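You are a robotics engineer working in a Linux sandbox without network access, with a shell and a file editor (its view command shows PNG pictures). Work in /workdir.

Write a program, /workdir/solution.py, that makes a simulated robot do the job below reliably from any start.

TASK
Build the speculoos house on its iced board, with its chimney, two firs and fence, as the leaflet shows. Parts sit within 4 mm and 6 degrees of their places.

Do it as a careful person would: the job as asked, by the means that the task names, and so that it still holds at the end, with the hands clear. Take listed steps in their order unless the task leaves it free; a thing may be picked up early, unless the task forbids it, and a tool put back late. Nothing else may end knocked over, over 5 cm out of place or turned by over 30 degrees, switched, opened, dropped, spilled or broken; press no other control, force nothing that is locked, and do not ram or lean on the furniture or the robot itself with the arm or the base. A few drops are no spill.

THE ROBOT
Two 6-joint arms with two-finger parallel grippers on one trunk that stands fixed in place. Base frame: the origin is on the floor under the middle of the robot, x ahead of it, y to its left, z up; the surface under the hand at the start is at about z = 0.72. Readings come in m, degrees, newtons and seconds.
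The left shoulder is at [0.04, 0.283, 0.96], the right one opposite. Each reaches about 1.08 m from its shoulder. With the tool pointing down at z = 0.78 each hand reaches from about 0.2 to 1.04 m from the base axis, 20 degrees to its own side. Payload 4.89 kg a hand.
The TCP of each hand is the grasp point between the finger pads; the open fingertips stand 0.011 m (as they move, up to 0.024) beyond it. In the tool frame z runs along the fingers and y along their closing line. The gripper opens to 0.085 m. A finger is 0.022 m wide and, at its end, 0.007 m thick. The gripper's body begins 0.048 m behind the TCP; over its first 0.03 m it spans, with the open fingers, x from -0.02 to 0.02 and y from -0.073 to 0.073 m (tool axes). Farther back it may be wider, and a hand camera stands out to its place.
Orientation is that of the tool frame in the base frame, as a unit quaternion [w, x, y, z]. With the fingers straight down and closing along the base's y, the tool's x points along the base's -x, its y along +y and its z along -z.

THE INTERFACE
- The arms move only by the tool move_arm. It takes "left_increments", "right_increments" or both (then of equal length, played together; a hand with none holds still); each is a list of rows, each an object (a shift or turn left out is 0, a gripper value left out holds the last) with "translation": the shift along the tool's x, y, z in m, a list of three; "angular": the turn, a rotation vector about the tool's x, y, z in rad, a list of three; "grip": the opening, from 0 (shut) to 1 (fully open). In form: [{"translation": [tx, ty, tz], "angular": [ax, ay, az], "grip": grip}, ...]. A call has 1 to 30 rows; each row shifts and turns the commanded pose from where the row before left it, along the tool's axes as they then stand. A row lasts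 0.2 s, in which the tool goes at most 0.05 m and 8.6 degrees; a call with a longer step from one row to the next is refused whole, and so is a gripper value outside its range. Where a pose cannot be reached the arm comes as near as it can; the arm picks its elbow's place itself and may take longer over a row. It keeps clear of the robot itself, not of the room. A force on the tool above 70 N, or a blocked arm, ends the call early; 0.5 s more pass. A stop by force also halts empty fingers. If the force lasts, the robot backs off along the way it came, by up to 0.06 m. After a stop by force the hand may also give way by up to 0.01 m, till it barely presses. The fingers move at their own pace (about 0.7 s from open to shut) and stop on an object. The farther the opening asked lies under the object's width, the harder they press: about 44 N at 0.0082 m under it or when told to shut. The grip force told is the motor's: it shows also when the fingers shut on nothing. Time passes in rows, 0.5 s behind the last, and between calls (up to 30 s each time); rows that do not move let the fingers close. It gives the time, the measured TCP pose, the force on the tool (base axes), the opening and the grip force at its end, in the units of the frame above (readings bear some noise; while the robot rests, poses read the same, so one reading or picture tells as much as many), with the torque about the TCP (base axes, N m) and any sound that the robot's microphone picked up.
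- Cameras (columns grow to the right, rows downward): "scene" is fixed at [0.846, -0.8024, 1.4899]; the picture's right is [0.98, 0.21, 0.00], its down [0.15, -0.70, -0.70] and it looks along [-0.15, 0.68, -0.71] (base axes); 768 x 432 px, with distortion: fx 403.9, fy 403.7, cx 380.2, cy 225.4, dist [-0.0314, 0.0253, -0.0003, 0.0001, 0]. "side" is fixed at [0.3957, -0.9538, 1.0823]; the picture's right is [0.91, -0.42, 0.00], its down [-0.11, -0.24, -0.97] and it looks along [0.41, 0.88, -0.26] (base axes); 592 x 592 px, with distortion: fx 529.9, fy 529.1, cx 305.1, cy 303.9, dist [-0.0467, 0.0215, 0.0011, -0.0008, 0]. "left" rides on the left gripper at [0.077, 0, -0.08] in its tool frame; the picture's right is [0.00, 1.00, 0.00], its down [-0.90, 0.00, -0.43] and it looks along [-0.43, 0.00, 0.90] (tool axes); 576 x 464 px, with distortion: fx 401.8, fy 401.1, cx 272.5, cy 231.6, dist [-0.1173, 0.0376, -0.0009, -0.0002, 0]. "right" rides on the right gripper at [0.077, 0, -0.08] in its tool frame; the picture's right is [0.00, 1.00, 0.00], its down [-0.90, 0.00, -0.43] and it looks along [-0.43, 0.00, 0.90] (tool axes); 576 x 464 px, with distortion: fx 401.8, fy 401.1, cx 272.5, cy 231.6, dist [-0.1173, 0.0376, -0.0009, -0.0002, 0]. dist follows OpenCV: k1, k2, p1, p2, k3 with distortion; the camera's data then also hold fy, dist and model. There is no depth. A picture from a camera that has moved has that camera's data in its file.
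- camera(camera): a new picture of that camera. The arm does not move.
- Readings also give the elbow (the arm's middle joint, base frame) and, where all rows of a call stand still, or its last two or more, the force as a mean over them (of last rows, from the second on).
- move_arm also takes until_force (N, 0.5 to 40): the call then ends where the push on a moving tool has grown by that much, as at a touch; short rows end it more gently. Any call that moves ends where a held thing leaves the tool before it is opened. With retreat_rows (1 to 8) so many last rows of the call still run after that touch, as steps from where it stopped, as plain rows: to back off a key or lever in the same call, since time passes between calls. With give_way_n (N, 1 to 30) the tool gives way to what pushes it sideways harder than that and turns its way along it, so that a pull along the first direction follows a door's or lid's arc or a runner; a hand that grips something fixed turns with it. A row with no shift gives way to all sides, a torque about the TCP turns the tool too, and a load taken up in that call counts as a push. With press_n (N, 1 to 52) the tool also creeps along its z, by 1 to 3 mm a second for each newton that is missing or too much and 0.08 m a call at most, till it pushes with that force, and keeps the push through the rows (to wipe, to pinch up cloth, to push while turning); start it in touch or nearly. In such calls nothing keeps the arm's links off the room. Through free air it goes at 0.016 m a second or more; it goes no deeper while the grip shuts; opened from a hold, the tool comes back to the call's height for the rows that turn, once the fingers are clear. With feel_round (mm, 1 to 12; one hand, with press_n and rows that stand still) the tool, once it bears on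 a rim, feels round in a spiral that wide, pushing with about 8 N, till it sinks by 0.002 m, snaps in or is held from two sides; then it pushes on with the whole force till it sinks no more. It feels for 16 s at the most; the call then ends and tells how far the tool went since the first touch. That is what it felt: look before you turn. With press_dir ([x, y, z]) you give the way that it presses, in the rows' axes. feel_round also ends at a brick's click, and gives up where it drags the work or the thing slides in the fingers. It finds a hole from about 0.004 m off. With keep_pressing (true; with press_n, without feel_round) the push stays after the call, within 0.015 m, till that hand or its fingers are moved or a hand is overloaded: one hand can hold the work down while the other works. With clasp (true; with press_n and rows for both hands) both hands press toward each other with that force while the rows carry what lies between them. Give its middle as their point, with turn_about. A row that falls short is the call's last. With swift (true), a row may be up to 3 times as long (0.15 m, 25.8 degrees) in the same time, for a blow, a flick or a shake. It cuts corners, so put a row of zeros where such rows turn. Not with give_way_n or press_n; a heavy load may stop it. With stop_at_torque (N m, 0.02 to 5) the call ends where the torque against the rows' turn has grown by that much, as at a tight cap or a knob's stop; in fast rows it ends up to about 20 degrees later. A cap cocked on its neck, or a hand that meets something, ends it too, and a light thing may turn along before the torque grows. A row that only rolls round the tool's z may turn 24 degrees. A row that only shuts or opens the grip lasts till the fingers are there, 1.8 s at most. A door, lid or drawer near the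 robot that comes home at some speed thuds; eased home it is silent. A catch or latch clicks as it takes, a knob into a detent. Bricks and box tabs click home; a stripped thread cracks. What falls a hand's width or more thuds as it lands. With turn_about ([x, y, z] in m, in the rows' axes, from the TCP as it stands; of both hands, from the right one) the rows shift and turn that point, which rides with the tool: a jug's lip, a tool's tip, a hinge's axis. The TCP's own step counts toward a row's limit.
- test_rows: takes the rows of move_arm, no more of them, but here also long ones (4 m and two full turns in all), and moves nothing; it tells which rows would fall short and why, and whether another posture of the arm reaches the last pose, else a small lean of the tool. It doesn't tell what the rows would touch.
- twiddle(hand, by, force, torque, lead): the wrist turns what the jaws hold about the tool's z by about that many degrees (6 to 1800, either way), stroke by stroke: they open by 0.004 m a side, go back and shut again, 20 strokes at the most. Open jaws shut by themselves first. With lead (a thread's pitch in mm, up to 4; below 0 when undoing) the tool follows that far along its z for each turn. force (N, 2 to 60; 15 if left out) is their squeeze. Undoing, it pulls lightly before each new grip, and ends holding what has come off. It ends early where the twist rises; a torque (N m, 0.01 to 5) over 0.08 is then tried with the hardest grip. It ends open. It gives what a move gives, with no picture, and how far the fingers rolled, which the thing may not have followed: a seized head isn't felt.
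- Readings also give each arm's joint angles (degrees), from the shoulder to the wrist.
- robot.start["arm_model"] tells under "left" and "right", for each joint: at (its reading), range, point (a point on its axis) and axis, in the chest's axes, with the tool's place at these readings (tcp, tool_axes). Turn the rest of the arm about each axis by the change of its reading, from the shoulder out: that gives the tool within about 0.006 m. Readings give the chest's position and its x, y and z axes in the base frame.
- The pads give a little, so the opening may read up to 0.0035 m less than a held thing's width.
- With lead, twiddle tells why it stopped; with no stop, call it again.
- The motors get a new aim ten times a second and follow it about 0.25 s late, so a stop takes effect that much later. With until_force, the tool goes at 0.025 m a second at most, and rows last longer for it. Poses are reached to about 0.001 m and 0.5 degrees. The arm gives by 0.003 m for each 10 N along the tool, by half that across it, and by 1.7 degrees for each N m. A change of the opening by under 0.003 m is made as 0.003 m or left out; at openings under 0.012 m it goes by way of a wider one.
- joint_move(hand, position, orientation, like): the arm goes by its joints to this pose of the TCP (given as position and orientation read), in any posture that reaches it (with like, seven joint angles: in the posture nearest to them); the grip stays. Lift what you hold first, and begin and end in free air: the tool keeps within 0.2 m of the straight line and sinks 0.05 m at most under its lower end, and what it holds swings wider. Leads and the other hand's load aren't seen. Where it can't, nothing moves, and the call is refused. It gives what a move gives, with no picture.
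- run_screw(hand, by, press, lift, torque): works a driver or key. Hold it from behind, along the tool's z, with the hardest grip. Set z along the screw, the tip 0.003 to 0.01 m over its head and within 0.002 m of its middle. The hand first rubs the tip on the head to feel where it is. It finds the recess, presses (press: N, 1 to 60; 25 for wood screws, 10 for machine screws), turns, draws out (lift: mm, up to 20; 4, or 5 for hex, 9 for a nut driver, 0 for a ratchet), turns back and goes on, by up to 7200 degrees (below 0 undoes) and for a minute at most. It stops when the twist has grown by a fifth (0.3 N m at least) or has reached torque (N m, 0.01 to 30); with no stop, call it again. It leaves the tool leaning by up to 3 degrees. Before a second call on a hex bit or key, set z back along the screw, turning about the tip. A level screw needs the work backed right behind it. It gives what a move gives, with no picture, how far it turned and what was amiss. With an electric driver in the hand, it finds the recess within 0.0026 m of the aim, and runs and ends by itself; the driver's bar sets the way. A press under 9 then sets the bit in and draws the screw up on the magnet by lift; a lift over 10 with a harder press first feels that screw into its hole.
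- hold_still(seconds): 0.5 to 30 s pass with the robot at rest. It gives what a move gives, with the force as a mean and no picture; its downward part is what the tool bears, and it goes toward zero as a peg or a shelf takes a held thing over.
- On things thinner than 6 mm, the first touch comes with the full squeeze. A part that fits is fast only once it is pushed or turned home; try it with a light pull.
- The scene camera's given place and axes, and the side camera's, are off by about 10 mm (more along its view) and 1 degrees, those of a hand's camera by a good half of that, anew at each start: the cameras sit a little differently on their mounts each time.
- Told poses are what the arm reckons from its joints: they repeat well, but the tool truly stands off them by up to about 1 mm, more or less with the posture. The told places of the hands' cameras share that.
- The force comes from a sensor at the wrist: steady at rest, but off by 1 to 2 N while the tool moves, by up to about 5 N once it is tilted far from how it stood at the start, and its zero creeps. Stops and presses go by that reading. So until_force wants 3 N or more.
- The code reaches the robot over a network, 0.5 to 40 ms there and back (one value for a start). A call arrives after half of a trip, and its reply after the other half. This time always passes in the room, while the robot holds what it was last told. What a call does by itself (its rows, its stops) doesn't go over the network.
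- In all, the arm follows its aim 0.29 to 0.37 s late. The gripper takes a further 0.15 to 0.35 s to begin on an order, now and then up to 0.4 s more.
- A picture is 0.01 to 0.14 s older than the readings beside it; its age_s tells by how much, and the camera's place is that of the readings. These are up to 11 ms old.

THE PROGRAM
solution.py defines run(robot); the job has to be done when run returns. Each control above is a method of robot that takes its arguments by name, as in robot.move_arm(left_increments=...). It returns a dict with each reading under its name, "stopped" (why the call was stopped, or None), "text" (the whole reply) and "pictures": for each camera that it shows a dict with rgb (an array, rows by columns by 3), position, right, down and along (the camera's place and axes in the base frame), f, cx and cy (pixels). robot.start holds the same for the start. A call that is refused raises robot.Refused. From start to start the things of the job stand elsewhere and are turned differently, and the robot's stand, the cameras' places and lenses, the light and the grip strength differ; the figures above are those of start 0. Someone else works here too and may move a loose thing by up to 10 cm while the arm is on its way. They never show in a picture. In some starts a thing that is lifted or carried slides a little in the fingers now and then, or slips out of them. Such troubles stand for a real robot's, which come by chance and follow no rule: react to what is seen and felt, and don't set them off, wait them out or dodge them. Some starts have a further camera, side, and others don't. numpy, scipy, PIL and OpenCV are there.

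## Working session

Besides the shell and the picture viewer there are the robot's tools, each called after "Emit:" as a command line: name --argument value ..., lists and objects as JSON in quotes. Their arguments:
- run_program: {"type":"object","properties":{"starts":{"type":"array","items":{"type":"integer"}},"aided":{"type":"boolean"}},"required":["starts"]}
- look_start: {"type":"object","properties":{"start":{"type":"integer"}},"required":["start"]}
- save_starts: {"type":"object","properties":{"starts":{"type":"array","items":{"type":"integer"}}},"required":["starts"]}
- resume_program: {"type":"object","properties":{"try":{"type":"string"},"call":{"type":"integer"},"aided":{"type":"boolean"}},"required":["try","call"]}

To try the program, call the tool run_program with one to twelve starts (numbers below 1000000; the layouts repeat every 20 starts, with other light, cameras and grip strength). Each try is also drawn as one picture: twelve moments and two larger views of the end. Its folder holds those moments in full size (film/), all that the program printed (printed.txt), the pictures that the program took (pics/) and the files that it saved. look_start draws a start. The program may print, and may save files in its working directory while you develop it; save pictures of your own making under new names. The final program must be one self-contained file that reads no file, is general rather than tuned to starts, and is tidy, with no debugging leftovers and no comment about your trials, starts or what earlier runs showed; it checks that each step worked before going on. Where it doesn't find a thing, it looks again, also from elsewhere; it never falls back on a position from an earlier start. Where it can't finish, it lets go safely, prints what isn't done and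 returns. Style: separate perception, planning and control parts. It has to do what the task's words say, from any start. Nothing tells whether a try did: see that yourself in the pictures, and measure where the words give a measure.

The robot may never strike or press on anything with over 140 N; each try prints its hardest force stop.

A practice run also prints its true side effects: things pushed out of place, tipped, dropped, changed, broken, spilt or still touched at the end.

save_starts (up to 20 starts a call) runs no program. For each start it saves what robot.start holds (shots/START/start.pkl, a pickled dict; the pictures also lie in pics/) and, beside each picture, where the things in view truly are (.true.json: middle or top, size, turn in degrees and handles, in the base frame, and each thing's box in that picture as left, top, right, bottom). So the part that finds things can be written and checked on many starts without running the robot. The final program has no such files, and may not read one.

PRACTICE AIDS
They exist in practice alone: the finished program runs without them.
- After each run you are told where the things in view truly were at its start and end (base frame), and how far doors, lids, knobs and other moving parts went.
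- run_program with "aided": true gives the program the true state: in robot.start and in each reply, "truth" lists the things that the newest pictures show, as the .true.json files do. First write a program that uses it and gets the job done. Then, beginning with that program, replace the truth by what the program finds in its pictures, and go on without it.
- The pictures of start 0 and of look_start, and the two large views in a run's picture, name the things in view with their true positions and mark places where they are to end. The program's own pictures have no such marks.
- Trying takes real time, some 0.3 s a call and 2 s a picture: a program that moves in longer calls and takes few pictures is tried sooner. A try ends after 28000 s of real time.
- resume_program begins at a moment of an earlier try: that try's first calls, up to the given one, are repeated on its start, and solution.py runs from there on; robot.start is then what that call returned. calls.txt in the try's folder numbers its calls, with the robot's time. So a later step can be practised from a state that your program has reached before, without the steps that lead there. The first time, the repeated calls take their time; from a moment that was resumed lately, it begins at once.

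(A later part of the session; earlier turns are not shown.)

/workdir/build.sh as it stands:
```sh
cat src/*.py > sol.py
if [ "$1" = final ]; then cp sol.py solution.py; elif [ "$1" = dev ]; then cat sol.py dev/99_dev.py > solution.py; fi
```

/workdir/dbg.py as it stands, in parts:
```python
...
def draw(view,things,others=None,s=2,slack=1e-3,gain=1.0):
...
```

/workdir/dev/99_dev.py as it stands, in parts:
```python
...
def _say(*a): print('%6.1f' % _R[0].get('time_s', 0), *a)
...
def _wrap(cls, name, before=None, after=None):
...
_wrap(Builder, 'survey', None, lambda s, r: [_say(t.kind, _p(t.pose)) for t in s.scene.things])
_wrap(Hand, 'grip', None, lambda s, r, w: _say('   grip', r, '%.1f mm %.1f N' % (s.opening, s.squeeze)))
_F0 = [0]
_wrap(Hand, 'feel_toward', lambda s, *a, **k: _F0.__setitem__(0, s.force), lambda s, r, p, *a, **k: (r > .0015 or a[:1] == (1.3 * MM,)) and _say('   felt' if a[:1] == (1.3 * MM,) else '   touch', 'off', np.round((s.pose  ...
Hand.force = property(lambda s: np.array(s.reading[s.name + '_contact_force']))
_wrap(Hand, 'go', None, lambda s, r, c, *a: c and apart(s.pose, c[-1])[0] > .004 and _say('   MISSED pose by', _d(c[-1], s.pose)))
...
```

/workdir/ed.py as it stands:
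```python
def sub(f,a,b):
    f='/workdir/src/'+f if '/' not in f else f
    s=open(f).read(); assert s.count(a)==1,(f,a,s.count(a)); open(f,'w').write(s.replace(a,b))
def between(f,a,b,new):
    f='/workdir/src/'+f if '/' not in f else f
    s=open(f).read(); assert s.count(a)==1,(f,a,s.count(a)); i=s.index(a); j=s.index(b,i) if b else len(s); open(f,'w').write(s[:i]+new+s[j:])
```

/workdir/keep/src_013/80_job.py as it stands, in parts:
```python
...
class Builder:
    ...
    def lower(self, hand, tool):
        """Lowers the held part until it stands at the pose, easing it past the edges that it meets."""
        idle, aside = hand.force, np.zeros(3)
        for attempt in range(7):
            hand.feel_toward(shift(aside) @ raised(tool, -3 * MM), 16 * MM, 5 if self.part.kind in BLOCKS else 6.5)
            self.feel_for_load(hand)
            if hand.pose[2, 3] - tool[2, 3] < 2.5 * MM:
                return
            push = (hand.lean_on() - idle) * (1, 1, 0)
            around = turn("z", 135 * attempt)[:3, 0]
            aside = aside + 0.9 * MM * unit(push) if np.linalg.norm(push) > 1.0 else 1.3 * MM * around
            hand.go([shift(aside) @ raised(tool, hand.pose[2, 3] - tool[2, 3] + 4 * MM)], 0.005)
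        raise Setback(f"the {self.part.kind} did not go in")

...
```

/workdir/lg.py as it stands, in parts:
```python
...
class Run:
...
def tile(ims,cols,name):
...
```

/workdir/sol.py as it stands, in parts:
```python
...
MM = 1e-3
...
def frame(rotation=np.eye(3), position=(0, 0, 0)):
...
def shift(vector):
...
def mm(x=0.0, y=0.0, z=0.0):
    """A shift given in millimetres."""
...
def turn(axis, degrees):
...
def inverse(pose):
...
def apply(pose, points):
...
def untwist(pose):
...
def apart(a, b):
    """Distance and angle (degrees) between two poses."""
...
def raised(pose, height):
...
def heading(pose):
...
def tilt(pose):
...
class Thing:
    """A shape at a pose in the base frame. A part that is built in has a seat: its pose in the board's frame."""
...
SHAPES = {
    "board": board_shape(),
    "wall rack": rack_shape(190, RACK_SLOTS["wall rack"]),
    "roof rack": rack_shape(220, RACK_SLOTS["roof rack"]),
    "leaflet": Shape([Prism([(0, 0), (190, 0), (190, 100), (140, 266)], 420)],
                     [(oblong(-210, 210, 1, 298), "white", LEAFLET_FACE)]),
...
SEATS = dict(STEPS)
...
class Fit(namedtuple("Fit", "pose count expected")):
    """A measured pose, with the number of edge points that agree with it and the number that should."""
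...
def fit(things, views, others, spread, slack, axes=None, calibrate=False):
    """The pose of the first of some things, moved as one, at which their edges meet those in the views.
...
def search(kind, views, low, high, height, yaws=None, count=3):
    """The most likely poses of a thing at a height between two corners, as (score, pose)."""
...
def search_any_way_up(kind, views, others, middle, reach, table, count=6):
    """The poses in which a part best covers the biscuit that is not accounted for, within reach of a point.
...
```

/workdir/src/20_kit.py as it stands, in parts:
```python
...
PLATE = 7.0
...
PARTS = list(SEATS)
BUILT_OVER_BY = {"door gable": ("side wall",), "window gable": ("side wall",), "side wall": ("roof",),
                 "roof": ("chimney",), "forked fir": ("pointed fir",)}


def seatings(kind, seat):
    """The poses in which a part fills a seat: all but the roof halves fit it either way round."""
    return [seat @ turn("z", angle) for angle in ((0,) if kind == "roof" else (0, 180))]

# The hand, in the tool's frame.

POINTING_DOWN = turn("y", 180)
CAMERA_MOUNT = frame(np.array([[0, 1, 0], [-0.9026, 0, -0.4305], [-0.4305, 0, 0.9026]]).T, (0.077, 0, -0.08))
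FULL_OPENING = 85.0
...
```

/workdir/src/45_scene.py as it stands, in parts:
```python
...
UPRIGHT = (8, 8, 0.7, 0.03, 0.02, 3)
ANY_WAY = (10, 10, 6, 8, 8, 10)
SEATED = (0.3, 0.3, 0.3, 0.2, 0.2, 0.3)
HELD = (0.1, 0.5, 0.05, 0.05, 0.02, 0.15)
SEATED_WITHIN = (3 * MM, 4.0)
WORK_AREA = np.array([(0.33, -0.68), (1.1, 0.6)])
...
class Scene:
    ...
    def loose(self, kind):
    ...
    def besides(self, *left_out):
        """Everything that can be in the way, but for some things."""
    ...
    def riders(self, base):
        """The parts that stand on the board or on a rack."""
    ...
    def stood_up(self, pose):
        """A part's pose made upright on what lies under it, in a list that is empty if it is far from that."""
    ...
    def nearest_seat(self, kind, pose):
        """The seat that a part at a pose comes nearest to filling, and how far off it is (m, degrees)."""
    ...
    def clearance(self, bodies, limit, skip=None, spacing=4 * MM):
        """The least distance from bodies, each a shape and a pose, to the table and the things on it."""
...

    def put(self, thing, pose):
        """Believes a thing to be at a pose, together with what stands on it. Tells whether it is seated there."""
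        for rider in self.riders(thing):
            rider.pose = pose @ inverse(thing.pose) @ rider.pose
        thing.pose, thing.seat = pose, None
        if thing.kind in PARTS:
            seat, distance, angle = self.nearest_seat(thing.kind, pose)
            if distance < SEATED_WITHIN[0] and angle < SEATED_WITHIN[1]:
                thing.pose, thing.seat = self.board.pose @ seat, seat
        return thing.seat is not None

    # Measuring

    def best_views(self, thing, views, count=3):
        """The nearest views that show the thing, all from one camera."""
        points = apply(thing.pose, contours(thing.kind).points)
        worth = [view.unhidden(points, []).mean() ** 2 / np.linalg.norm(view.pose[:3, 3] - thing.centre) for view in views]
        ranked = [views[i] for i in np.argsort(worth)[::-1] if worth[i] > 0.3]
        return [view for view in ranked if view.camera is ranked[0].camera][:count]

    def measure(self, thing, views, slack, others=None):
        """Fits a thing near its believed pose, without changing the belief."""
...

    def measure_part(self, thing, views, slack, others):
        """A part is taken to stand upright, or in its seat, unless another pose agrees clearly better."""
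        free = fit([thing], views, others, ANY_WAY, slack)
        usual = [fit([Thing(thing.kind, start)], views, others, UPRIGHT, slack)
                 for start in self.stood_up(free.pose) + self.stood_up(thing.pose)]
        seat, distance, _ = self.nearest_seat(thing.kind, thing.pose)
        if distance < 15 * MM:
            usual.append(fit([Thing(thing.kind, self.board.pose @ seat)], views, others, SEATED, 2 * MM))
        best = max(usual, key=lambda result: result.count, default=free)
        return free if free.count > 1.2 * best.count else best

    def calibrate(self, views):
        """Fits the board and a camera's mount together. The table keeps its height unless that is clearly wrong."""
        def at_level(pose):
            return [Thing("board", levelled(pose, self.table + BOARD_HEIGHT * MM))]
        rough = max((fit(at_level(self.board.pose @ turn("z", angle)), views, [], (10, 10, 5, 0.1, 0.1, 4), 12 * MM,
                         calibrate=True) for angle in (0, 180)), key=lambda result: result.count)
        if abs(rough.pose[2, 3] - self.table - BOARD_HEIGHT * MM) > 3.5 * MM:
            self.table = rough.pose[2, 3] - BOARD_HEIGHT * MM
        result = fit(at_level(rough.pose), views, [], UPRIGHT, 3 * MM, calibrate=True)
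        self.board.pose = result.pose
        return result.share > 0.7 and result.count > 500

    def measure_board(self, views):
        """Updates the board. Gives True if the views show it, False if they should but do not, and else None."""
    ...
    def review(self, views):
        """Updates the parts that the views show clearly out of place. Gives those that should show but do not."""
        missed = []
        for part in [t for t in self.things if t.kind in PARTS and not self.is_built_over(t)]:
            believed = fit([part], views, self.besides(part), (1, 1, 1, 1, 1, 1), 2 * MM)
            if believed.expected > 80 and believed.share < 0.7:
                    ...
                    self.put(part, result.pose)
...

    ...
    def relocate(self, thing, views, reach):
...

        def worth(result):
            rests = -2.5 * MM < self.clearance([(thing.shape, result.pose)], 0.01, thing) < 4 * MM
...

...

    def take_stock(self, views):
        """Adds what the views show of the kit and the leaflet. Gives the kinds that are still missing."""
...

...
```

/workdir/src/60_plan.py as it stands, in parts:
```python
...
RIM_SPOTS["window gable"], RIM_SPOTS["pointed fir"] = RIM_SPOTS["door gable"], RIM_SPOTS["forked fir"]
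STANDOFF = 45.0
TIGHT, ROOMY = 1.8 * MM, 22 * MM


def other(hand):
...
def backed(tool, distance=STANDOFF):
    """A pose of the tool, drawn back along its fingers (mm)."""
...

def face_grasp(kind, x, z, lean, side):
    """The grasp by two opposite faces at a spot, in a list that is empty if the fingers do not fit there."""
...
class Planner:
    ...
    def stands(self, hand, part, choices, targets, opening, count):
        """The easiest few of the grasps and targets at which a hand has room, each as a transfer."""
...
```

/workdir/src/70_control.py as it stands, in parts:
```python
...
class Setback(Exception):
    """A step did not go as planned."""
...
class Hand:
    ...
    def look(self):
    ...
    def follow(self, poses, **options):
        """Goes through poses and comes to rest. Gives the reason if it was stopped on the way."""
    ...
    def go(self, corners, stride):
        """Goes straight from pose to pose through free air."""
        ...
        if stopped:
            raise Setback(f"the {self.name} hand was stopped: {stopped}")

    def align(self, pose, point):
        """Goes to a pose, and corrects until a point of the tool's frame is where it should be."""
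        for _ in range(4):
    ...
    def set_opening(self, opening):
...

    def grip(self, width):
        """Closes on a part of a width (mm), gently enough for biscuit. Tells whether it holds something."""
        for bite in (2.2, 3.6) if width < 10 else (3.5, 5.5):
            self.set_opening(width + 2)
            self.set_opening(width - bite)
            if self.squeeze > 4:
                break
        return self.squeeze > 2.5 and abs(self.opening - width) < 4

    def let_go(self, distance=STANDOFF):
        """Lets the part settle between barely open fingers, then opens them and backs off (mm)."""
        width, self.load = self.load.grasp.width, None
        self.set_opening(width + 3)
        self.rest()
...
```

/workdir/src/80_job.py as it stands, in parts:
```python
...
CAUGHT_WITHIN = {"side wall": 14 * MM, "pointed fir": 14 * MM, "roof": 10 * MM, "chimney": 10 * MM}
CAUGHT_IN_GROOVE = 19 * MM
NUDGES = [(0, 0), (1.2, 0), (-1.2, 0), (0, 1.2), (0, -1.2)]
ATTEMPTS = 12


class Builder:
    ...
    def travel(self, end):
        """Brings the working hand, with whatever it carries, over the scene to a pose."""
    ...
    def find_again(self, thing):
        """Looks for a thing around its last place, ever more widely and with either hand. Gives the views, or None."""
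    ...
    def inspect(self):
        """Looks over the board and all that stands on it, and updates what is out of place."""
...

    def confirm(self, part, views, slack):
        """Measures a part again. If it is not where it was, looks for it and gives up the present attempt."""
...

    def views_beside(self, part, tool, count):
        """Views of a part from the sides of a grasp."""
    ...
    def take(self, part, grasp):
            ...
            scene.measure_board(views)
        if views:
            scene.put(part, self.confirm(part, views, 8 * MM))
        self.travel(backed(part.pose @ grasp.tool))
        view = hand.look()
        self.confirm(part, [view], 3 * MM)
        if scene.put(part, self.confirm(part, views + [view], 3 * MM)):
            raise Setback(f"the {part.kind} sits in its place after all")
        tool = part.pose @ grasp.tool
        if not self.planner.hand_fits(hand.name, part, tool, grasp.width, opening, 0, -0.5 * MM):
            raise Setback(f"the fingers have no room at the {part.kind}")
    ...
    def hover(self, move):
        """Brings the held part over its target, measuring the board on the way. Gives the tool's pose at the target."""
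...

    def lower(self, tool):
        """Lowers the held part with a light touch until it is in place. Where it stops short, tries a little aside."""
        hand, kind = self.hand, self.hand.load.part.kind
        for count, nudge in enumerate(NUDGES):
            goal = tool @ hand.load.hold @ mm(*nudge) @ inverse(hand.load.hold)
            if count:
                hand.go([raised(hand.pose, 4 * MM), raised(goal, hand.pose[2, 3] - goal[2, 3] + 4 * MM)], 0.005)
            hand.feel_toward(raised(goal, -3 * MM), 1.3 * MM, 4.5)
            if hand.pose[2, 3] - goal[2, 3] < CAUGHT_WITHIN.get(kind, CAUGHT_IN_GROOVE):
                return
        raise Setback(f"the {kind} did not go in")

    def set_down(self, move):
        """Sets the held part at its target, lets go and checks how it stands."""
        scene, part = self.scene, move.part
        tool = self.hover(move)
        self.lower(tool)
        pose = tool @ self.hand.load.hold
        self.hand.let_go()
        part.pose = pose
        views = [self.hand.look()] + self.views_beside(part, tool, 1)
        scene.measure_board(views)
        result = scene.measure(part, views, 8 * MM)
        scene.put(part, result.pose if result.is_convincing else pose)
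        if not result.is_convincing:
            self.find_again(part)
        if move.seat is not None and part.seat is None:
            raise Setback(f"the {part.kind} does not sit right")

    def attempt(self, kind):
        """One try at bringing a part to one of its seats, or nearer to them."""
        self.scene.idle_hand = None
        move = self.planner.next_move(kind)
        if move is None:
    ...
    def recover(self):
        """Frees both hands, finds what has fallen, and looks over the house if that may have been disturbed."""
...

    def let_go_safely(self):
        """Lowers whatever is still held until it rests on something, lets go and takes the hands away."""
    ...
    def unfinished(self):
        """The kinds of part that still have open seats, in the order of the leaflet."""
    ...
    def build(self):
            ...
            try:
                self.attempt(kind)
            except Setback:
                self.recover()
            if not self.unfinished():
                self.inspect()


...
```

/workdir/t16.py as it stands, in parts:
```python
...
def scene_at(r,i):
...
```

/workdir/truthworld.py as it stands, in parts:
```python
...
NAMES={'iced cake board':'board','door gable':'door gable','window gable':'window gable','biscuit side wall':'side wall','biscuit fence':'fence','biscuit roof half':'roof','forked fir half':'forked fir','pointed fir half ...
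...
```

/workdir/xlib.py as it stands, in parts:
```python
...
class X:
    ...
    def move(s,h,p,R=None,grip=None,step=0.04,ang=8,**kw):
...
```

View /workdir/v/a.png

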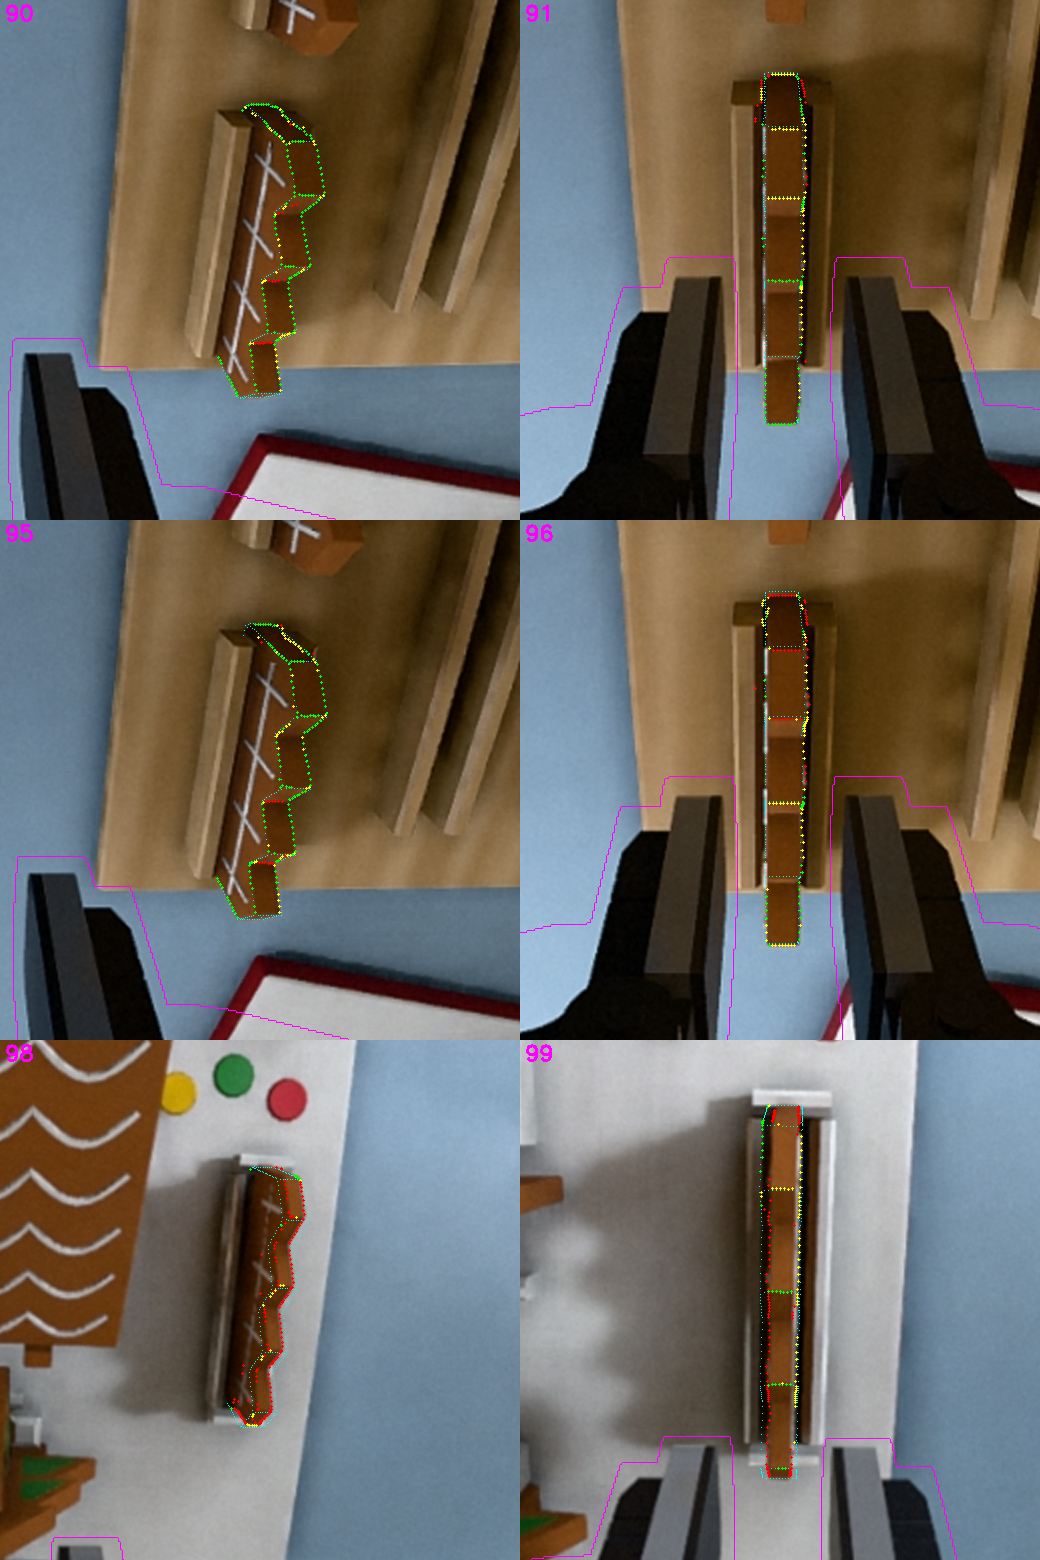

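```bash
cd /workdir && python3 - <<'E'
from ed import *
# kit
sub('src/20_kit.py','''                 "roof": ("chimney",), "forked fir": ("pointed fir",)}
''','''                 "roof": ("chimney",), "forked fir": ("pointed fir",)}
# The height above its seat at which a plate's foot meets its guides, and half the length of a foot in a groove.
ENTRY_HEIGHTS = {"door gable": 11, "window gable": 11, "fence": 11, "forked fir": 11, "side wall": 36, "pointed fir": 35}
HALF_FEET = {"door gable": 60, "window gable": 60, "fence": 36}
''')
sub('src/20_kit.py','''

# The hand, in the tool's frame.
''','''

def cocked(kind, seat):
    """The poses in which a plate can come to rest with one end on a stop of its groove."""
    half = HALF_FEET.get(kind)
    return [seat @ mm(side * (half - 4)) @ turn("y", side * np.degrees(4.7 / half)) @ mm(-side * half)
            for side in (-1, 1) if half]


# The hand, in the tool's frame.
''')
# scene
between('src/45_scene.py','    def put(self, thing, pose):','    # Measuring','''    def put(self, thing, pose):
        """Believes a thing to be at a pose, together with what stands on it. A part may lose its seat by that."""
        for rider in self.riders(thing):
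            rider.pose = pose @ inverse(thing.pose) @ rider.pose
        thing.pose = pose
        if thing.seat is not None:
            self.check_seat(thing)

    def check_seat(self, part):
        """Counts a part as built in if its pose is that of a seat. Tells whether it is."""
        seat, distance, angle = self.nearest_seat(part.kind, part.pose)
        part.seat = seat if distance < SEATED_WITHIN[0] and angle < SEATED_WITHIN[1] else None
        if part.seat is not None:
            part.pose = self.board.pose @ seat
        return part.seat is not None

''')
between('src/45_scene.py','    def measure_part(self','    def calibrate(self','''    def measure_part(self, thing, views, slack, others):
        """A part is taken to stand upright, or in its seat, unless another pose agrees clearly better."""
        def best(starts, spread, reach):
            return max((fit([Thing(thing.kind, start)], views, others, spread, reach) for start in starts),
                       key=lambda result: result.count, default=Fit(thing.pose, 0, 0))
        seat, distance, _ = self.nearest_seat(thing.kind, thing.pose)
        seats = [self.board.pose @ seat] if distance < 15 * MM else []
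        askew = [pose for seat in seats for pose in cocked(thing.kind, seat)]
        free = max(best([thing.pose], ANY_WAY, slack), best(askew, ANY_WAY, 3 * MM), key=lambda result: result.count)
        usual = max(best(self.stood_up(free.pose) + self.stood_up(thing.pose), UPRIGHT, slack),
                    best(seats, SEATED, 2 * MM), key=lambda result: result.count)
        return free if free.count >= 1.2 * usual.count else usual

    def is_still_there(self, part, view):
        return fit([part], [view], self.besides(part), NEARBY, 3 * MM).share > 0.33

''')
sub('src/45_scene.py',"SEATED = (0.3,","NEARBY = (1, 1, 1, 1, 1, 1)\nSEATED = (0.3,")
sub('src/45_scene.py',"(1, 1, 1, 1, 1, 1), 2 * MM)","NEARBY, 2 * MM)")
between('src/45_scene.py','        def worth(result):','    def take_stock','''        def is_at_rest(result, below, above):
            return (np.all(np.abs(result.pose[:2, 3] - WORK_AREA.mean(0)) < np.ptp(WORK_AREA, axis=0) / 2 + 0.05)
                    and -below < self.clearance([(thing.shape, result.pose)], 0.02, thing) < above)

        def worth(result):
            likelihood = (1.4 if is_at_rest(result, 2.5 * MM, 4 * MM) else 1) * (1.2 if tilt(result.pose) < 1 else 1)
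            return result.count * result.share * likelihood

        def best_of(poses):
            return max((self.measure(Thing(thing.kind, pose), views, 5 * MM, others) for pose in poses), key=worth)
        first = best_of([thing.pose] + search_any_way_up(thing.kind, views, others, thing.centre, reach, self.table))
        axis = "z" if thing.kind == "roof" else "y"
        best = best_of([first.pose @ middle @ turn(axis, angle) @ inverse(middle) for angle in range(0, 360, 90)])
        is_found = best.is_convincing and is_at_rest(best, 12 * MM, 12 * MM)
        if is_found:
            self.put(thing, best.pose)
        return is_found

''')
# plan
sub('src/60_plan.py','''def face_grasp(''','''def way_in(kind, start):
    """A part's poses in the frame of its seat, on the way down from a height (m) to just under it.

    Where a plate's foot meets its guides it sways, and so slips between them instead of catching on one.
    """
    height, entry, poses = start / MM, ENTRY_HEIGHTS.get(kind, -np.inf), []
    for sway in itertools.cycle(SWAY):
        is_entering = entry - 5.5 < height < entry + 7
        height -= 0.35 if is_entering else 1.3
        poses.append(mm(*sway, height) if is_entering else mm(z=height))
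        if height < -2.5:
            return poses


def face_grasp(''')
sub('src/60_plan.py','''STANDOFF = 45.0
''','''STANDOFF = 45.0
SWAY = [(2, 0), (0, 0.6), (-2, 0), (0, -0.6)]
''')
# control
between('src/70_control.py','    def grip(self, width):','    def let_go','''    def grip(self, width):
        """Closes on a part of a width (mm), as gently as will hold it. Tells whether it holds something.

        The fingers may close with their full force when asked for less than 6 mm, so wider openings are tried first.
        """
        for opening in [6.02] * 6 + [4.8, 3.4] if width == PLATE else (width - 3.5, width - 5.5):
            self.set_opening(width + 2.2)
            self.set_opening(opening)
            if self.squeeze > 3.5:
                break
        return self.squeeze > 2.5 and abs(self.opening - width) < 4

''')
sub('src/70_control.py','''            raise Setback(f"the {self.name} hand was stopped: {stopped}")
''','''            raise Setback(f"the {self.name} hand was stopped: {stopped}")
        if corners and apart(self.pose, corners[-1])[0] > 15 * MM:
            raise Setback(f"the {self.name} hand fell short of its aim")
''')
# job
between('src/80_job.py','    def confirm(self','    def views_beside','''    def miss(self, part):
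        """Looks for a part that is not where it was, and gives up the present attempt."""
        if not self.hands[other(self.hand.name)].load:
            self.find_again(part)
        raise Setback(f"the {part.kind} was not where it had been")

    def update(self, part, views, slack):
        """Measures a part again."""
        result = self.scene.measure(part, views, slack)
        if not result.is_convincing:
            self.miss(part)
        self.scene.put(part, result.pose)

''')
between('src/80_job.py','''        if views:
            scene.put(part, self.confirm''','''            raise Setback(f"the {part.kind} sits in''','''        if views:
            self.update(part, views, 8 * MM)
        self.travel(backed(part.pose @ grasp.tool))
        view = hand.look()
        if views and not scene.is_still_there(part, view):
            self.miss(part)
        self.update(part, views + [view], 3 * MM)
        if scene.check_seat(part):
''')
between('src/80_job.py','    def lower(self','    def attempt','''    def lower(self, tool):
        """Lowers the held part with a light touch until it is in place. Where it stops short, tries a little aside."""
        hand, kind, hold = self.hand, self.hand.load.part.kind, self.hand.load.hold
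        for count, nudge in enumerate(NUDGES):
            goal = tool @ hold @ mm(*nudge)
            if count:
                hand.go([raised(hand.pose, 6 * MM)], 0.006)
            way = way_in(kind, hand.pose[2, 3] - tool[2, 3])
            hand.follow([shift(goal[:3, 3]) @ turn("z", heading(goal)) @ step @ turn("z", -heading(goal))
                         @ frame(goal[:3, :3]) @ inverse(hold) for step in way], until_force=LIGHT_TOUCH)
            if hand.pose[2, 3] - tool[2, 3] < CAUGHT_WITHIN.get(kind, CAUGHT_IN_GROOVE):
                return
        raise Setback(f"the {kind} did not go in")

    def set_down(self, move):
        """Sets the held part at its target, lets go and checks how it stands."""
        scene, part = self.scene, move.part
        tool = self.hover(move)
        self.lower(tool)
        pose = tool @ self.hand.load.hold
        self.hand.let_go()
        part.pose = pose
        views = [self.hand.look()] + self.views_beside(part, tool, 1)
        scene.measure_board(views)
        result = scene.measure(part, views, 8 * MM)
        if result.is_convincing:
            scene.put(part, result.pose)
        elif not self.find_again(part):
            raise Setback(f"the {part.kind} was not seen after it was set down")
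        if move.seat is not None and not scene.check_seat(part):
            raise Setback(f"the {part.kind} does not sit right")

''')
sub('src/80_job.py',"ATTEMPTS = 12\n","LIGHT_TOUCH = 4.5\nATTEMPTS = 12\n")
sub('src/80_job.py','''                self.attempt(kind)
            except Setback:
                self.recover()
            if not self.unfinished():
                self.inspect()
''','''                self.attempt(kind)
                if not self.unfinished():
                    self.inspect()
            except Setback:
                self.recover()
''')
E
python3 - <<'E'
import sys; sys.path.insert(0,'/workdir')
from ed import *
# simpler: the way in is a list of shifts in the base frame
between('/workdir/src/60_plan.py','def way_in(','def face_grasp','''def way_in(kind, seat, start):
    """A part's poses on the way down from a height (m) above a seat to just under it.

    Where a plate's foot meets its guides it sways, and so slips between them instead of catching on one.
    """
    height, entry, poses = start / MM, ENTRY_HEIGHTS.get(kind, -np.inf), []
    for sway in itertools.cycle(SWAY):
        is_entering = entry - 5.5 < height < entry + 7
        height -= 0.35 if is_entering else 1.3
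        poses.append(raised(seat @ mm(*sway) if is_entering else seat, height * MM))
        if height < -2.5:
            return poses


''')
between('/workdir/src/80_job.py','            goal = tool @ hold @ mm(*nudge)','            if hand.pose[2, 3] - tool[2, 3] <','''            if count:
                hand.go([raised(hand.pose, 6 * MM)], 0.006)
            way = way_in(kind, tool @ hold @ mm(*nudge), hand.pose[2, 3] - tool[2, 3])
            hand.follow([pose @ inverse(hold) for pose in way], until_force=LIGHT_TOUCH)
''')
s=open('/workdir/dev/99_dev.py').read()
a=s.index("_wrap(Hand, 'feel_toward'"); b=s.index("Hand.force =")
s=s[:a]+'''_wrap(Hand, 'feel_toward', lambda s, *a, **k: _F0.__setitem__(0, s.force), lambda s, r, p, *a, **k: r > .0015 and _say('   touch', 'off', np.round((s.pose - p)[:3, 3] * 1e3, 1), 'dF', np.round(s.force - _F0[0], 1), 'sq %.1f' % s.squeeze))
_T = [None]
_wrap(Builder, 'lower', lambda s, t: _T.__setitem__(0, t))
_wrap(Hand, 'follow', None, lambda s, r, p, **k: k.get('until_force') == LIGHT_TOUCH and _say('   felt', 'off', np.round((s.pose - _T[0])[:3, 3] * 1e3 + (0, 0, 3), 1), 'stopped' if r else 'free', 'sq %.1f' % s.squeeze))
_wrap(Scene, 'is_still_there', None, lambda s, r, t, v: _say('   there', r, '%.2f' % fit([t], [v], s.besides(t), NEARBY, 3 * MM).share))
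_G = []
_wrap(Hand, 'set_opening', None, lambda s, r, w: w < 6.5 and _G.append('%.1f' % s.squeeze))
'''+s[b:]
s=s.replace("_wrap(Hand, 'grip', None, lambda s, r, w: _say('   grip', r, '%.1f mm %.1f N' % (s.opening, s.squeeze)))","_wrap(Hand, 'grip', lambda s, w: _G.clear(), lambda s, r, w: _say('   tries', *_G, 'grip', r, '%.1f mm %.1f N' % (s.opening, s.squeeze)))")
open('/workdir/dev/99_dev.py','w').write(s)
E
sh build.sh dev && python3 -c "import solution" && cat > t21.py <<'E'
# replays the close measurements of parts on the board against the truth
from t16 import *
import re
run=sys.argv[1]
for d in sorted(glob.glob(f'runs/{run}_*')):
    if sys.argv[2:] and d.split('start')[-1] not in sys.argv[2:]: continue
    r=Run(os.path.basename(d)); L=open(d+'/trace.txt').read().split('\n'); n=0
    for a,b in zip(L,L[1:]):
        m=re.search(r'measure (.*?) \[([\d, ]+)\]',a)
        if not m or m[1] not in PARTS or not ('PLACED' in b or 'sit right' in b or 'unfound' in b): continue
        ids=[int(x) for x in m[2].split(',')]; sc=scene_at(r,ids[-1]); views=[r.view(i) for i in ids]
        part=min(sc.loose(m[1]),key=lambda t:np.linalg.norm(t.centre-views[0].tool[:3,3]))
        sc.measure_board(views); res=sc.measure(part,views,8*MM); part.pose=res.pose; c=part.centre
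        seat,dist,ang=sc.nearest_seat(part.kind,res.pose); ok=sc.check_seat(part)
        t=min([t for t in r.log[ids[-1]]['truth'] if NAMES.get(t['name'])==m[1]],key=lambda t:np.linalg.norm(c-t['centre']))
        nominal=apply(shift((0,0,.732))@seat,part.shape.middle)[2]; high=(t['centre'][2]-nominal)*1e3; n+=1
        if ok==(high>2) or not ok or not res.is_convincing or dist>2.3*MM:
            print(d[-3:],m[1],ids,'seated' if ok else 'NOT','WRONG' if ok==(high>2) else '','d%.1f a%.1f'%(dist*1e3,ang),'%d/%d'%res[1:],'true high %.0f tilt %d/%.1f'%(high,t['tilt'],tilt(res.pose)),'err',((c-t['centre'])*1e3).round(1),flush=True)
    print(d[-3:],n,'checked',flush=True)
E
export OMP_NUM_THREADS=1; (python3 t21.py 014 104 105 106 107 108 110 > f1.txt 2>&1 & python3 t21.py 014 111 112 113 116 117 118 > f2.txt 2>&1; wait); cat f1.txt f2.txt
```

```text
104 pointed fir [100, 101] seated  d2.8 a0.2 265/318 true high 0 tilt 0/0.2 err [-0.2 -1.2 -0.6]
104 pointed fir [106, 107] seated  d1.0 a0.8 172/313 true high 0 tilt 0/0.3 err [-1.  -0.4 -0.2]
104 pointed fir [114, 115] NOT WRONG d280.1 a107.9 0/617 true high 0 tilt 0/105.6 err [-227.1 -132.8   87.9]
104 pointed fir [128, 129] NOT WRONG d279.8 a107.9 0/617 true high 0 tilt 0/105.6 err [-227.1 -132.8   87.9]
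104 pointed fir [155, 156] NOT WRONG d422.3 a145.1 114/404 true high 0 tilt 0/135.5 err [-412.3  -57.8   48. ]
104 13 checked
105 door gable [20, 21] NOT  d5.2 a3.6 467/488 true high 4 tilt 4/3.6 err [-1.1 -0.4 -0.2]
105 fence [129, 130] NOT  d6.7 a5.8 269/277 true high 4 tilt 6/5.7 err [-0.5  0.3  2.7]
105 16 checked
106 door gable [20, 21] NOT  d4.5 a1.8 399/512 true high 4 tilt 4/1.8 err [ 0.4  0.1 -1.3]
106 door gable [26, 27] NOT  d4.1 a1.6 382/470 true high 4 tilt 4/1.5 err [ 0.4  0.7 -2.3]
106 door gable [32, 33] NOT  d5.5 a3.7 453/487 true high 4 tilt 4/3.7 err [-0.1 -0.1  0.2]
106 16 checked
107 door gable [20, 21] NOT  d4.3 a2.0 431/533 true high 4 tilt 4/2.0 err [ 0.1 -0.8 -0.3]
107 fence [93, 94] NOT  d4.2 a5.2 339/381 true high 4 tilt 7/5.0 err [-0.7  0.9  0.2]
107 15 checked
108 13 checked
110 13 checked
111 window gable [26, 27] NOT  d5.1 a3.6 257/290 true high 4 tilt 4/3.5 err [ 0.5  0.5 -0.1]
111 fence [105, 106] NOT  d4.4 a7.3 352/370 true high 4 tilt 7/7.2 err [ 0.9 -1.   0.6]
111 15 checked
112 window gable [26, 27] NOT  d6.0 a3.7 449/495 true high 4 tilt 4/3.7 err [-0.9 -0.6  0.9]
112 window gable [33, 34] NOT  d5.9 a4.6 286/309 true high 4 tilt 4/4.6 err [ 0.7 -1.6  0.8]
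112 roof [58, 59] seated  d2.8 a0.3 468/515 true high 0 tilt 42/42.1 err [-0.3  1.5  0.5]
112 fence [114, 115] NOT  d4.5 a7.5 375/400 true high 4 tilt 7/7.5 err [-0.7 -1.9  0.7]
112 fence [121, 122] NOT  d4.7 a8.0 324/376 true high 5 tilt 8/8.0 err [ 1.   1.  -0.2]
112 17 checked
113 door gable [20, 21] NOT  d6.0 a4.3 476/521 true high 4 tilt 4/4.3 err [ 0.5 -0.7  1.3]
113 window gable [33, 34] NOT  d4.9 a2.0 429/498 true high 4 tilt 4/2.0 err [ 0.9 -1.1 -0.2]
113 side wall [58, 59] seated  d2.3 a0.5 327/404 true high 1 tilt 0/0.0 err [ 0.7 -0.9  1.2]
113 pointed fir [95, 96] seated  d2.5 a0.5 223/313 true high 0 tilt 0/0.0 err [0.  0.2 1.9]
113 fence [107, 108] NOT  d5.7 a7.4 296/372 true high 5 tilt 8/7.2 err [-0.  -0.1  1.4]
113 fence [114, 115] NOT  d6.8 a5.8 280/295 true high 4 tilt 7/5.7 err [-0.1  0.4  3.4]
113 17 checked
116 side wall [38, 39] seated  d2.4 a0.9 231/304 true high -0 tilt 0/0.0 err [-0.6  1.1  2. ]
116 fence [92, 93] NOT  d3.1 a6.5 256/294 true high 4 tilt 6/6.5 err [-1.1 -1.2 -2.3]
116 fence [106, 107] NOT  d4.0 a6.4 250/289 true high 4 tilt 7/6.3 err [-1.6 -0.6 -0.4]
116 15 checked
117 fence [87, 88] seated  d2.3 a1.1 244/280 true high 0 tilt 0/0.0 err [-0.8 -0.7  1.9]
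117 13 checked
118 fence [95, 96] NOT  d10.0 a7.0 199/272 true high 5 tilt 8/6.9 err [-1.3  1.8  5. ]
118 13 checked
```

```bash
cd /workdir && cat > t22.py <<'E'
from t16 import *
for run,kind,ids in (('014_start113','window gable',(33,34)),('014_start106','door gable',(20,21)),('014_start107','door gable',(20,21)),('014_start118','fence',(95,96))):
    r=Run(run); sc=scene_at(r,ids[-1]); views=[r.view(i) for i in ids]
    part=min(sc.loose(kind),key=lambda t:np.linalg.norm(t.centre-views[0].tool[:3,3])); sc.measure_board(views)
    seat=sc.board.pose@sc.nearest_seat(kind,part.pose)[0]; ims=[]
    for s in [seat]+cocked(kind,seat):
        for spread,slack in ((ANY_WAY,3*MM),((1.5,1,1.5,1,0.5,1),3*MM)):
            res=fit([Thing(kind,s)],views,sc.besides(part),spread,slack); d=untwist(inverse(seat)@res.pose); d0=untwist(inverse(seat)@s)
            print(run,(d0[:3]*1e3).round(1),np.degrees(d0[4]).round(1),'->',(d[:3]*1e3).round(1),np.degrees(d[3:]).round(1),res.count,res.expected)
    if run.endswith('113'):
        res=sc.measure(part,views,8*MM); tile([draw(v,[Thing(kind,res.pose)],sc.besides(part))[150:800,200:950] for v in views],2,'a')
E
python3 t22.py
```

```text
014_start113 [0. 0. 0.] 0.0 -> [-1.  -0.2  5.8] [-0.1  3.8  0.2] 456 486
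014_start113 [0. 0. 0.] 0.0 -> [-0.9 -0.2  5.7] [-0.1  3.7  0.2] 459 489
014_start113 [3.8 0.  4.7] -4.5 -> [-1.  -0.2  5.8] [-0.1  3.8  0.2] 457 487
014_start113 [3.8 0.  4.7] -4.5 -> [-0.6 -0.2  5.7] [-0.1  3.4  0.2] 465 492
014_start113 [-3.8  0.   4.7] 4.5 -> [-1.  -0.2  5.8] [-0.1  3.8  0.2] 456 486
014_start113 [-3.8  0.   4.7] 4.5 -> [-1.1 -0.2  5.8] [-0.1  3.8  0.2] 457 487
014_start106 [0. 0. 0.] 0.0 -> [0.9 0.4 5.4] [ 0.  -3.9  0.1] 450 515
014_start106 [0. 0. 0.] 0.0 -> [0.5 0.4 5.2] [ 0.  -3.6  0.1] 453 520
014_start106 [3.8 0.  4.7] -4.5 -> [0.9 0.4 5.4] [ 0.  -3.9  0.1] 450 515
014_start106 [3.8 0.  4.7] -4.5 -> [1.  0.4 5.4] [ 0.  -4.   0.1] 447 513
014_start106 [-3.8  0.   4.7] 4.5 -> [0.9 0.4 5.4] [ 0.  -3.9  0.1] 450 515
014_start106 [-3.8  0.   4.7] 4.5 -> [0.1 0.4 5.2] [ 0.  -3.2  0.2] 444 507
014_start107 [0. 0. 0.] 0.0 -> [-1.7 -0.3  5.2] [ 0.1  3.9 -0.2] 477 528
014_start107 [0. 0. 0.] 0.0 -> [-1.5 -0.3  5.2] [ 0.1  3.7 -0.2] 484 532
014_start107 [3.8 0.  4.7] -4.5 -> [-1.7 -0.3  5.2] [ 0.1  3.9 -0.2] 477 528
014_start107 [3.8 0.  4.7] -4.5 -> [-1.2 -0.3  5.3] [ 0.1  3.4 -0.2] 473 528
014_start107 [-3.8  0.   4.7] 4.5 -> [-1.7 -0.3  5.2] [ 0.1  3.9 -0.2] 477 528
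014_start107 [-3.8  0.   4.7] 4.5 -> [-1.8 -0.3  5.2] [ 0.1  3.9 -0.2] 473 526
014_start118 [0. 0. 0.] 0.0 -> [ 0.5 -1.3 10.6] [ 0.4 -6.7  1.6] 202 275
014_start118 [0. 0. 0.] 0.0 -> [-0.6 -0.7  5.6] [-0.2 -1.   2.2] 147 238
014_start118 [3.7 0.  4.7] -7.5 -> [ 0.8 -0.9 10.1] [ 1.  -6.9  1.5] 198 273
014_start118 [3.7 0.  4.7] -7.5 -> [ 1.2 -0.6  9.3] [ 1.3 -7.1  1.6] 202 272
014_start118 [-3.7 -0.   4.7] 7.5 -> [ 0.8 -0.8  9.9] [ 1.1 -6.8  1.5] 199 272
014_start118 [-3.7 -0.   4.7] 7.5 -> [-3.  -0.3  3.3] [-0.6  7.3  2.6] 109 198
```

View /workdir/v/a.png

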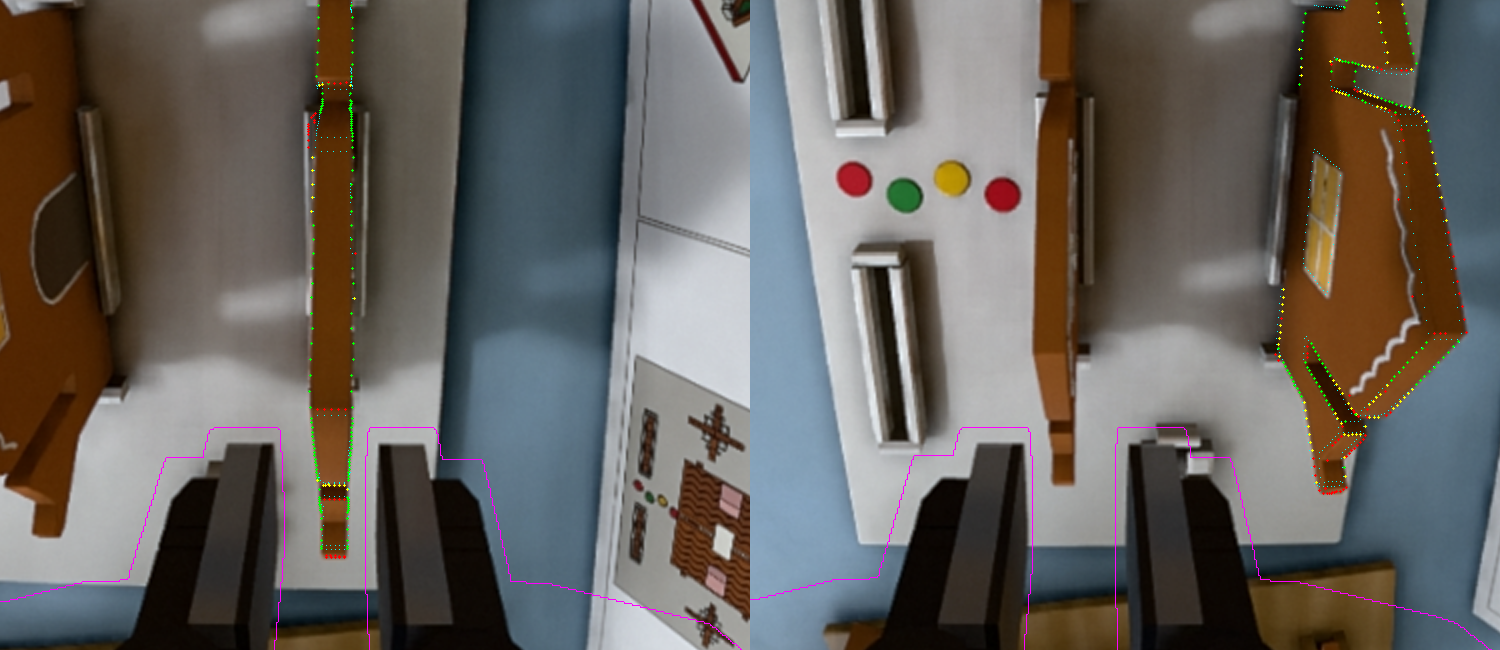

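```bash
cd /workdir && python3 - <<'E'
from ed import *
between('src/45_scene.py','    def measure_part(self','    def is_still_there','''    def measure_part(self, thing, views, slack, others):
        """A part is taken to stand upright, or in its seat, unless another pose agrees clearly better."""
        def fits(starts, spread, reach, rise=np.inf):
            results = [(start, fit([Thing(thing.kind, start)], views, others, spread, reach)) for start in starts]
            return [result for start, result in results if abs(result.pose[2, 3] - start[2, 3]) < rise]
        seat, distance, _ = self.nearest_seat(thing.kind, thing.pose)
        seats = [self.board.pose @ seat] if distance < 15 * MM else []
        askew = [pose for seat in seats for pose in cocked(thing.kind, seat)]
        free = max(fits([thing.pose], ANY_WAY, slack) + fits(askew, ANY_WAY, 3 * MM), key=lambda result: result.count)
        usual = (fits(self.stood_up(free.pose) + self.stood_up(thing.pose), UPRIGHT, slack, 3.2 * MM)
                 + fits(seats, SEATED, 2 * MM, 2.5 * MM))
        best = max(usual, key=lambda result: result.count, default=free)
        return free if free.count > 1.2 * best.count else best

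''')
sub('src/45_scene.py',"SEATED = (0.3, 0.3, 0.3, 0.2, 0.2, 0.3)","SEATED = (0.3, 0.3, 0.3, 0.2, 0.02, 0.3)")
E
sh build.sh dev; export OMP_NUM_THREADS=1; (python3 t21.py 014 105 106 107 108 110 > f1.txt 2>&1 & python3 t21.py 014 111 112 113 116 117 118 > f2.txt 2>&1; wait); cat f1.txt f2.txt | grep -v checked
cat > endchk.py <<'E'
# deviations of the parts from their seats, from the last truth of aided logs:  python3 endchk.py 014
from lg import *
import sys
def deviations(tr):
    b=[t for t in tr if NAMES.get(t['name'])=='board'][0]; B=shift((*b['centre'][:2],.732))@turn('z',b['yaw']); out=[]
    for t in tr:
        k=NAMES.get(t['name'])
        if k not in PARTS: continue
        c=np.array(t['centre']); s=min(SEATS[k],key=lambda s:np.linalg.norm(apply(B@s,SHAPES[k].middle)-c))
        d=apply(inverse(B),c)-apply(s,SHAPES[k].middle); yaw=(t['yaw']-heading(B@s)+90)%180-90
        out.append((np.linalg.norm(d)*1e3,k,(d*1e3).round(1),round(yaw),round(t.get('tilt',tilt(s))-tilt(s))))
    return out
if __name__=='__main__':
  for d in sorted(glob.glob(f'runs/{sys.argv[1]}_*')):
    r=Run(os.path.basename(d)); tr=max([e['truth'] for e in r.log[-3:]][::-1],key=len); o=sorted(deviations(tr),key=lambda x:-x[0])
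    print(d.split('start')[-1],len(o),'|'.join(' %s %.1f %s y%d t%d'%(x[1],x[0],x[2],x[3],x[4]) for x in o[:3]),'| max angle',max(max(abs(x[3]),abs(x[4])) for x in o))
E
python3 endchk.py 014
```

```text
105 door gable [20, 21] NOT  d5.2 a3.6 467/488 true high 4 tilt 4/3.6 err [-1.1 -0.4 -0.2]
105 fence [129, 130] NOT  d6.7 a5.8 269/277 true high 4 tilt 6/5.7 err [-0.5  0.3  2.7]
106 door gable [20, 21] NOT  d6.2 a3.9 450/515 true high 4 tilt 4/3.9 err [0.3 0.1 0.8]
106 door gable [26, 27] NOT  d5.4 a3.3 458/492 true high 4 tilt 4/3.3 err [ 0.2  0.4 -0.4]
106 door gable [32, 33] NOT  d5.5 a3.7 453/487 true high 4 tilt 4/3.7 err [-0.1 -0.1  0.2]
107 door gable [20, 21] NOT  d5.7 a3.9 477/528 true high 4 tilt 4/3.9 err [ 0.2 -0.6  1.1]
107 fence [93, 94] NOT  d4.2 a5.2 339/381 true high 4 tilt 7/5.0 err [-0.7  0.9  0.2]
111 window gable [26, 27] NOT  d5.1 a3.6 257/290 true high 4 tilt 4/3.5 err [ 0.5  0.5 -0.1]
111 fence [105, 106] NOT  d4.4 a7.3 352/370 true high 4 tilt 7/7.2 err [ 0.9 -1.   0.6]
112 window gable [26, 27] NOT  d6.0 a3.7 449/495 true high 4 tilt 4/3.7 err [-0.9 -0.6  0.9]
112 window gable [33, 34] NOT  d5.9 a4.6 286/309 true high 4 tilt 4/4.6 err [ 0.7 -1.6  0.8]
112 roof [58, 59] seated  d2.8 a0.2 469/515 true high 0 tilt 42/42.0 err [-0.3  1.4  0.5]
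112 fence [114, 115] NOT  d4.5 a7.5 375/400 true high 4 tilt 7/7.5 err [-0.7 -1.9  0.7]
112 fence [121, 122] NOT  d4.7 a8.0 324/376 true high 5 tilt 8/8.0 err [ 1.   1.  -0.2]
113 door gable [20, 21] NOT  d6.0 a4.3 476/521 true high 4 tilt 4/4.3 err [ 0.5 -0.7  1.3]
113 window gable [33, 34] NOT  d6.4 a3.8 457/487 true high 4 tilt 4/3.8 err [ 0.9 -0.8  1.5]
113 side wall [58, 59] seated  d2.3 a0.5 327/404 true high 1 tilt 0/0.0 err [ 0.7 -0.9  1.2]
113 pointed fir [95, 96] seated  d2.5 a0.5 223/313 true high 0 tilt 0/0.0 err [0.  0.2 1.9]
113 fence [107, 108] NOT  d5.7 a7.4 296/372 true high 5 tilt 8/7.2 err [-0.  -0.1  1.4]
113 fence [114, 115] NOT  d6.8 a5.8 280/295 true high 4 tilt 7/5.7 err [-0.1  0.4  3.4]
116 side wall [38, 39] seated  d2.4 a0.9 231/304 true high -0 tilt 0/0.0 err [-0.6  1.1  2. ]
116 fence [92, 93] NOT  d3.1 a6.5 256/294 true high 4 tilt 6/6.5 err [-1.1 -1.2 -2.3]
116 fence [106, 107] NOT  d4.0 a6.4 250/289 true high 4 tilt 7/6.3 err [-1.6 -0.6 -0.4]
117 fence [87, 88] seated  d2.3 a1.1 244/280 true high 0 tilt 0/0.0 err [-0.8 -0.7  1.9]
118 fence [95, 96] NOT  d10.0 a7.0 199/272 true high 5 tilt 8/6.9 err [-1.3  1.8  5. ]
104 13  fence 302.8 [275.5 125.7  -3. ] y5 t0| fence 218.1 [183.9 117.2  -3. ] y5 t0| pointed fir 4.3 [-0.1  4.3  0. ] y1 t0 | max angle 5
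105 13  pointed fir 2.2 [1. 2. 0.] y0 t0| fence 2.0 [ 2. -0.  0.] y0 t0| roof 1.6 [-1.3  1.   0.3] y1 t0 | max angle 1
106 13  pointed fir 1.8 [-0.6 -1.7  0. ] y0 t1| forked fir 1.7 [ 1.5 -0.8  0. ] y0 t0| forked fir 1.6 [ 1.  -1.3  0. ] y0 t0 | max angle 1
107 13  side wall 1.9 [1.3 1.3 0.5] y0 t0| forked fir 1.4 [0.3 1.4 0. ] y0 t0| pointed fir 1.4 [0.3 1.4 0. ] y0 t0 | max angle 1
108 13  side wall 1.5 [-1.   1.  -0.5] y0 t0| fence 1.4 [1. 1. 0.] y0 t0| pointed fir 1.4 [1. 1. 0.] y0 t0 | max angle 1
110 13  roof 1.8 [ 1.8 -0.2  0.3] y0 t0| forked fir 1.8 [ 1.5 -0.9  0. ] y0 t0| fence 1.6 [-1.6  0.   0. ] y0 t0 | max angle 1
111 13  side wall 2.0 [ 0.8  1.8 -0.5] y1 t0| pointed fir 2.0 [0.5 1.9 0. ] y1 t1| roof 1.9 [0.1 1.9 0.3] y0 t0 | max angle 1
112 13  roof 2.8 [1.2 2.5 0.3] y0 t0| roof 2.6 [ 0.8 -2.4  0.3] y0 t0| side wall 1.9 [ 1.  -1.4 -0.5] y0 t0 | max angle 1
113 13  side wall 2.0 [ 1.9  0.2 -0.5] y0 t0| pointed fir 1.9 [-0.7 -1.7  0. ] y-1 t0| pointed fir 1.3 [-0.2 -1.2  0. ] y0 t0 | max angle 1
116 13  roof 3.4 [ 2.  -2.7  0.3] y-1 t0| side wall 3.1 [ 2.7 -1.6  0.5] y-1 t0| side wall 3.1 [ 2.4  1.9 -0.5] y-1 t0 | max angle 1
117 13  pointed fir 2.2 [-0.   2.2  0. ] y-1 t0| pointed fir 1.3 [-1.3 -0.1  0. ] y0 t0| forked fir 1.3 [-1.3 -0.1  0. ] y0 t0 | max angle 1
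118 13  fence 5.2 [ 1.4 -0.1  5. ] y1 t8| forked fir 2.1 [ 0.  -2.1  0. ] y1 t0| pointed fir 2.1 [ 0.  -2.1  0. ] y1 t0 | max angle 8
```

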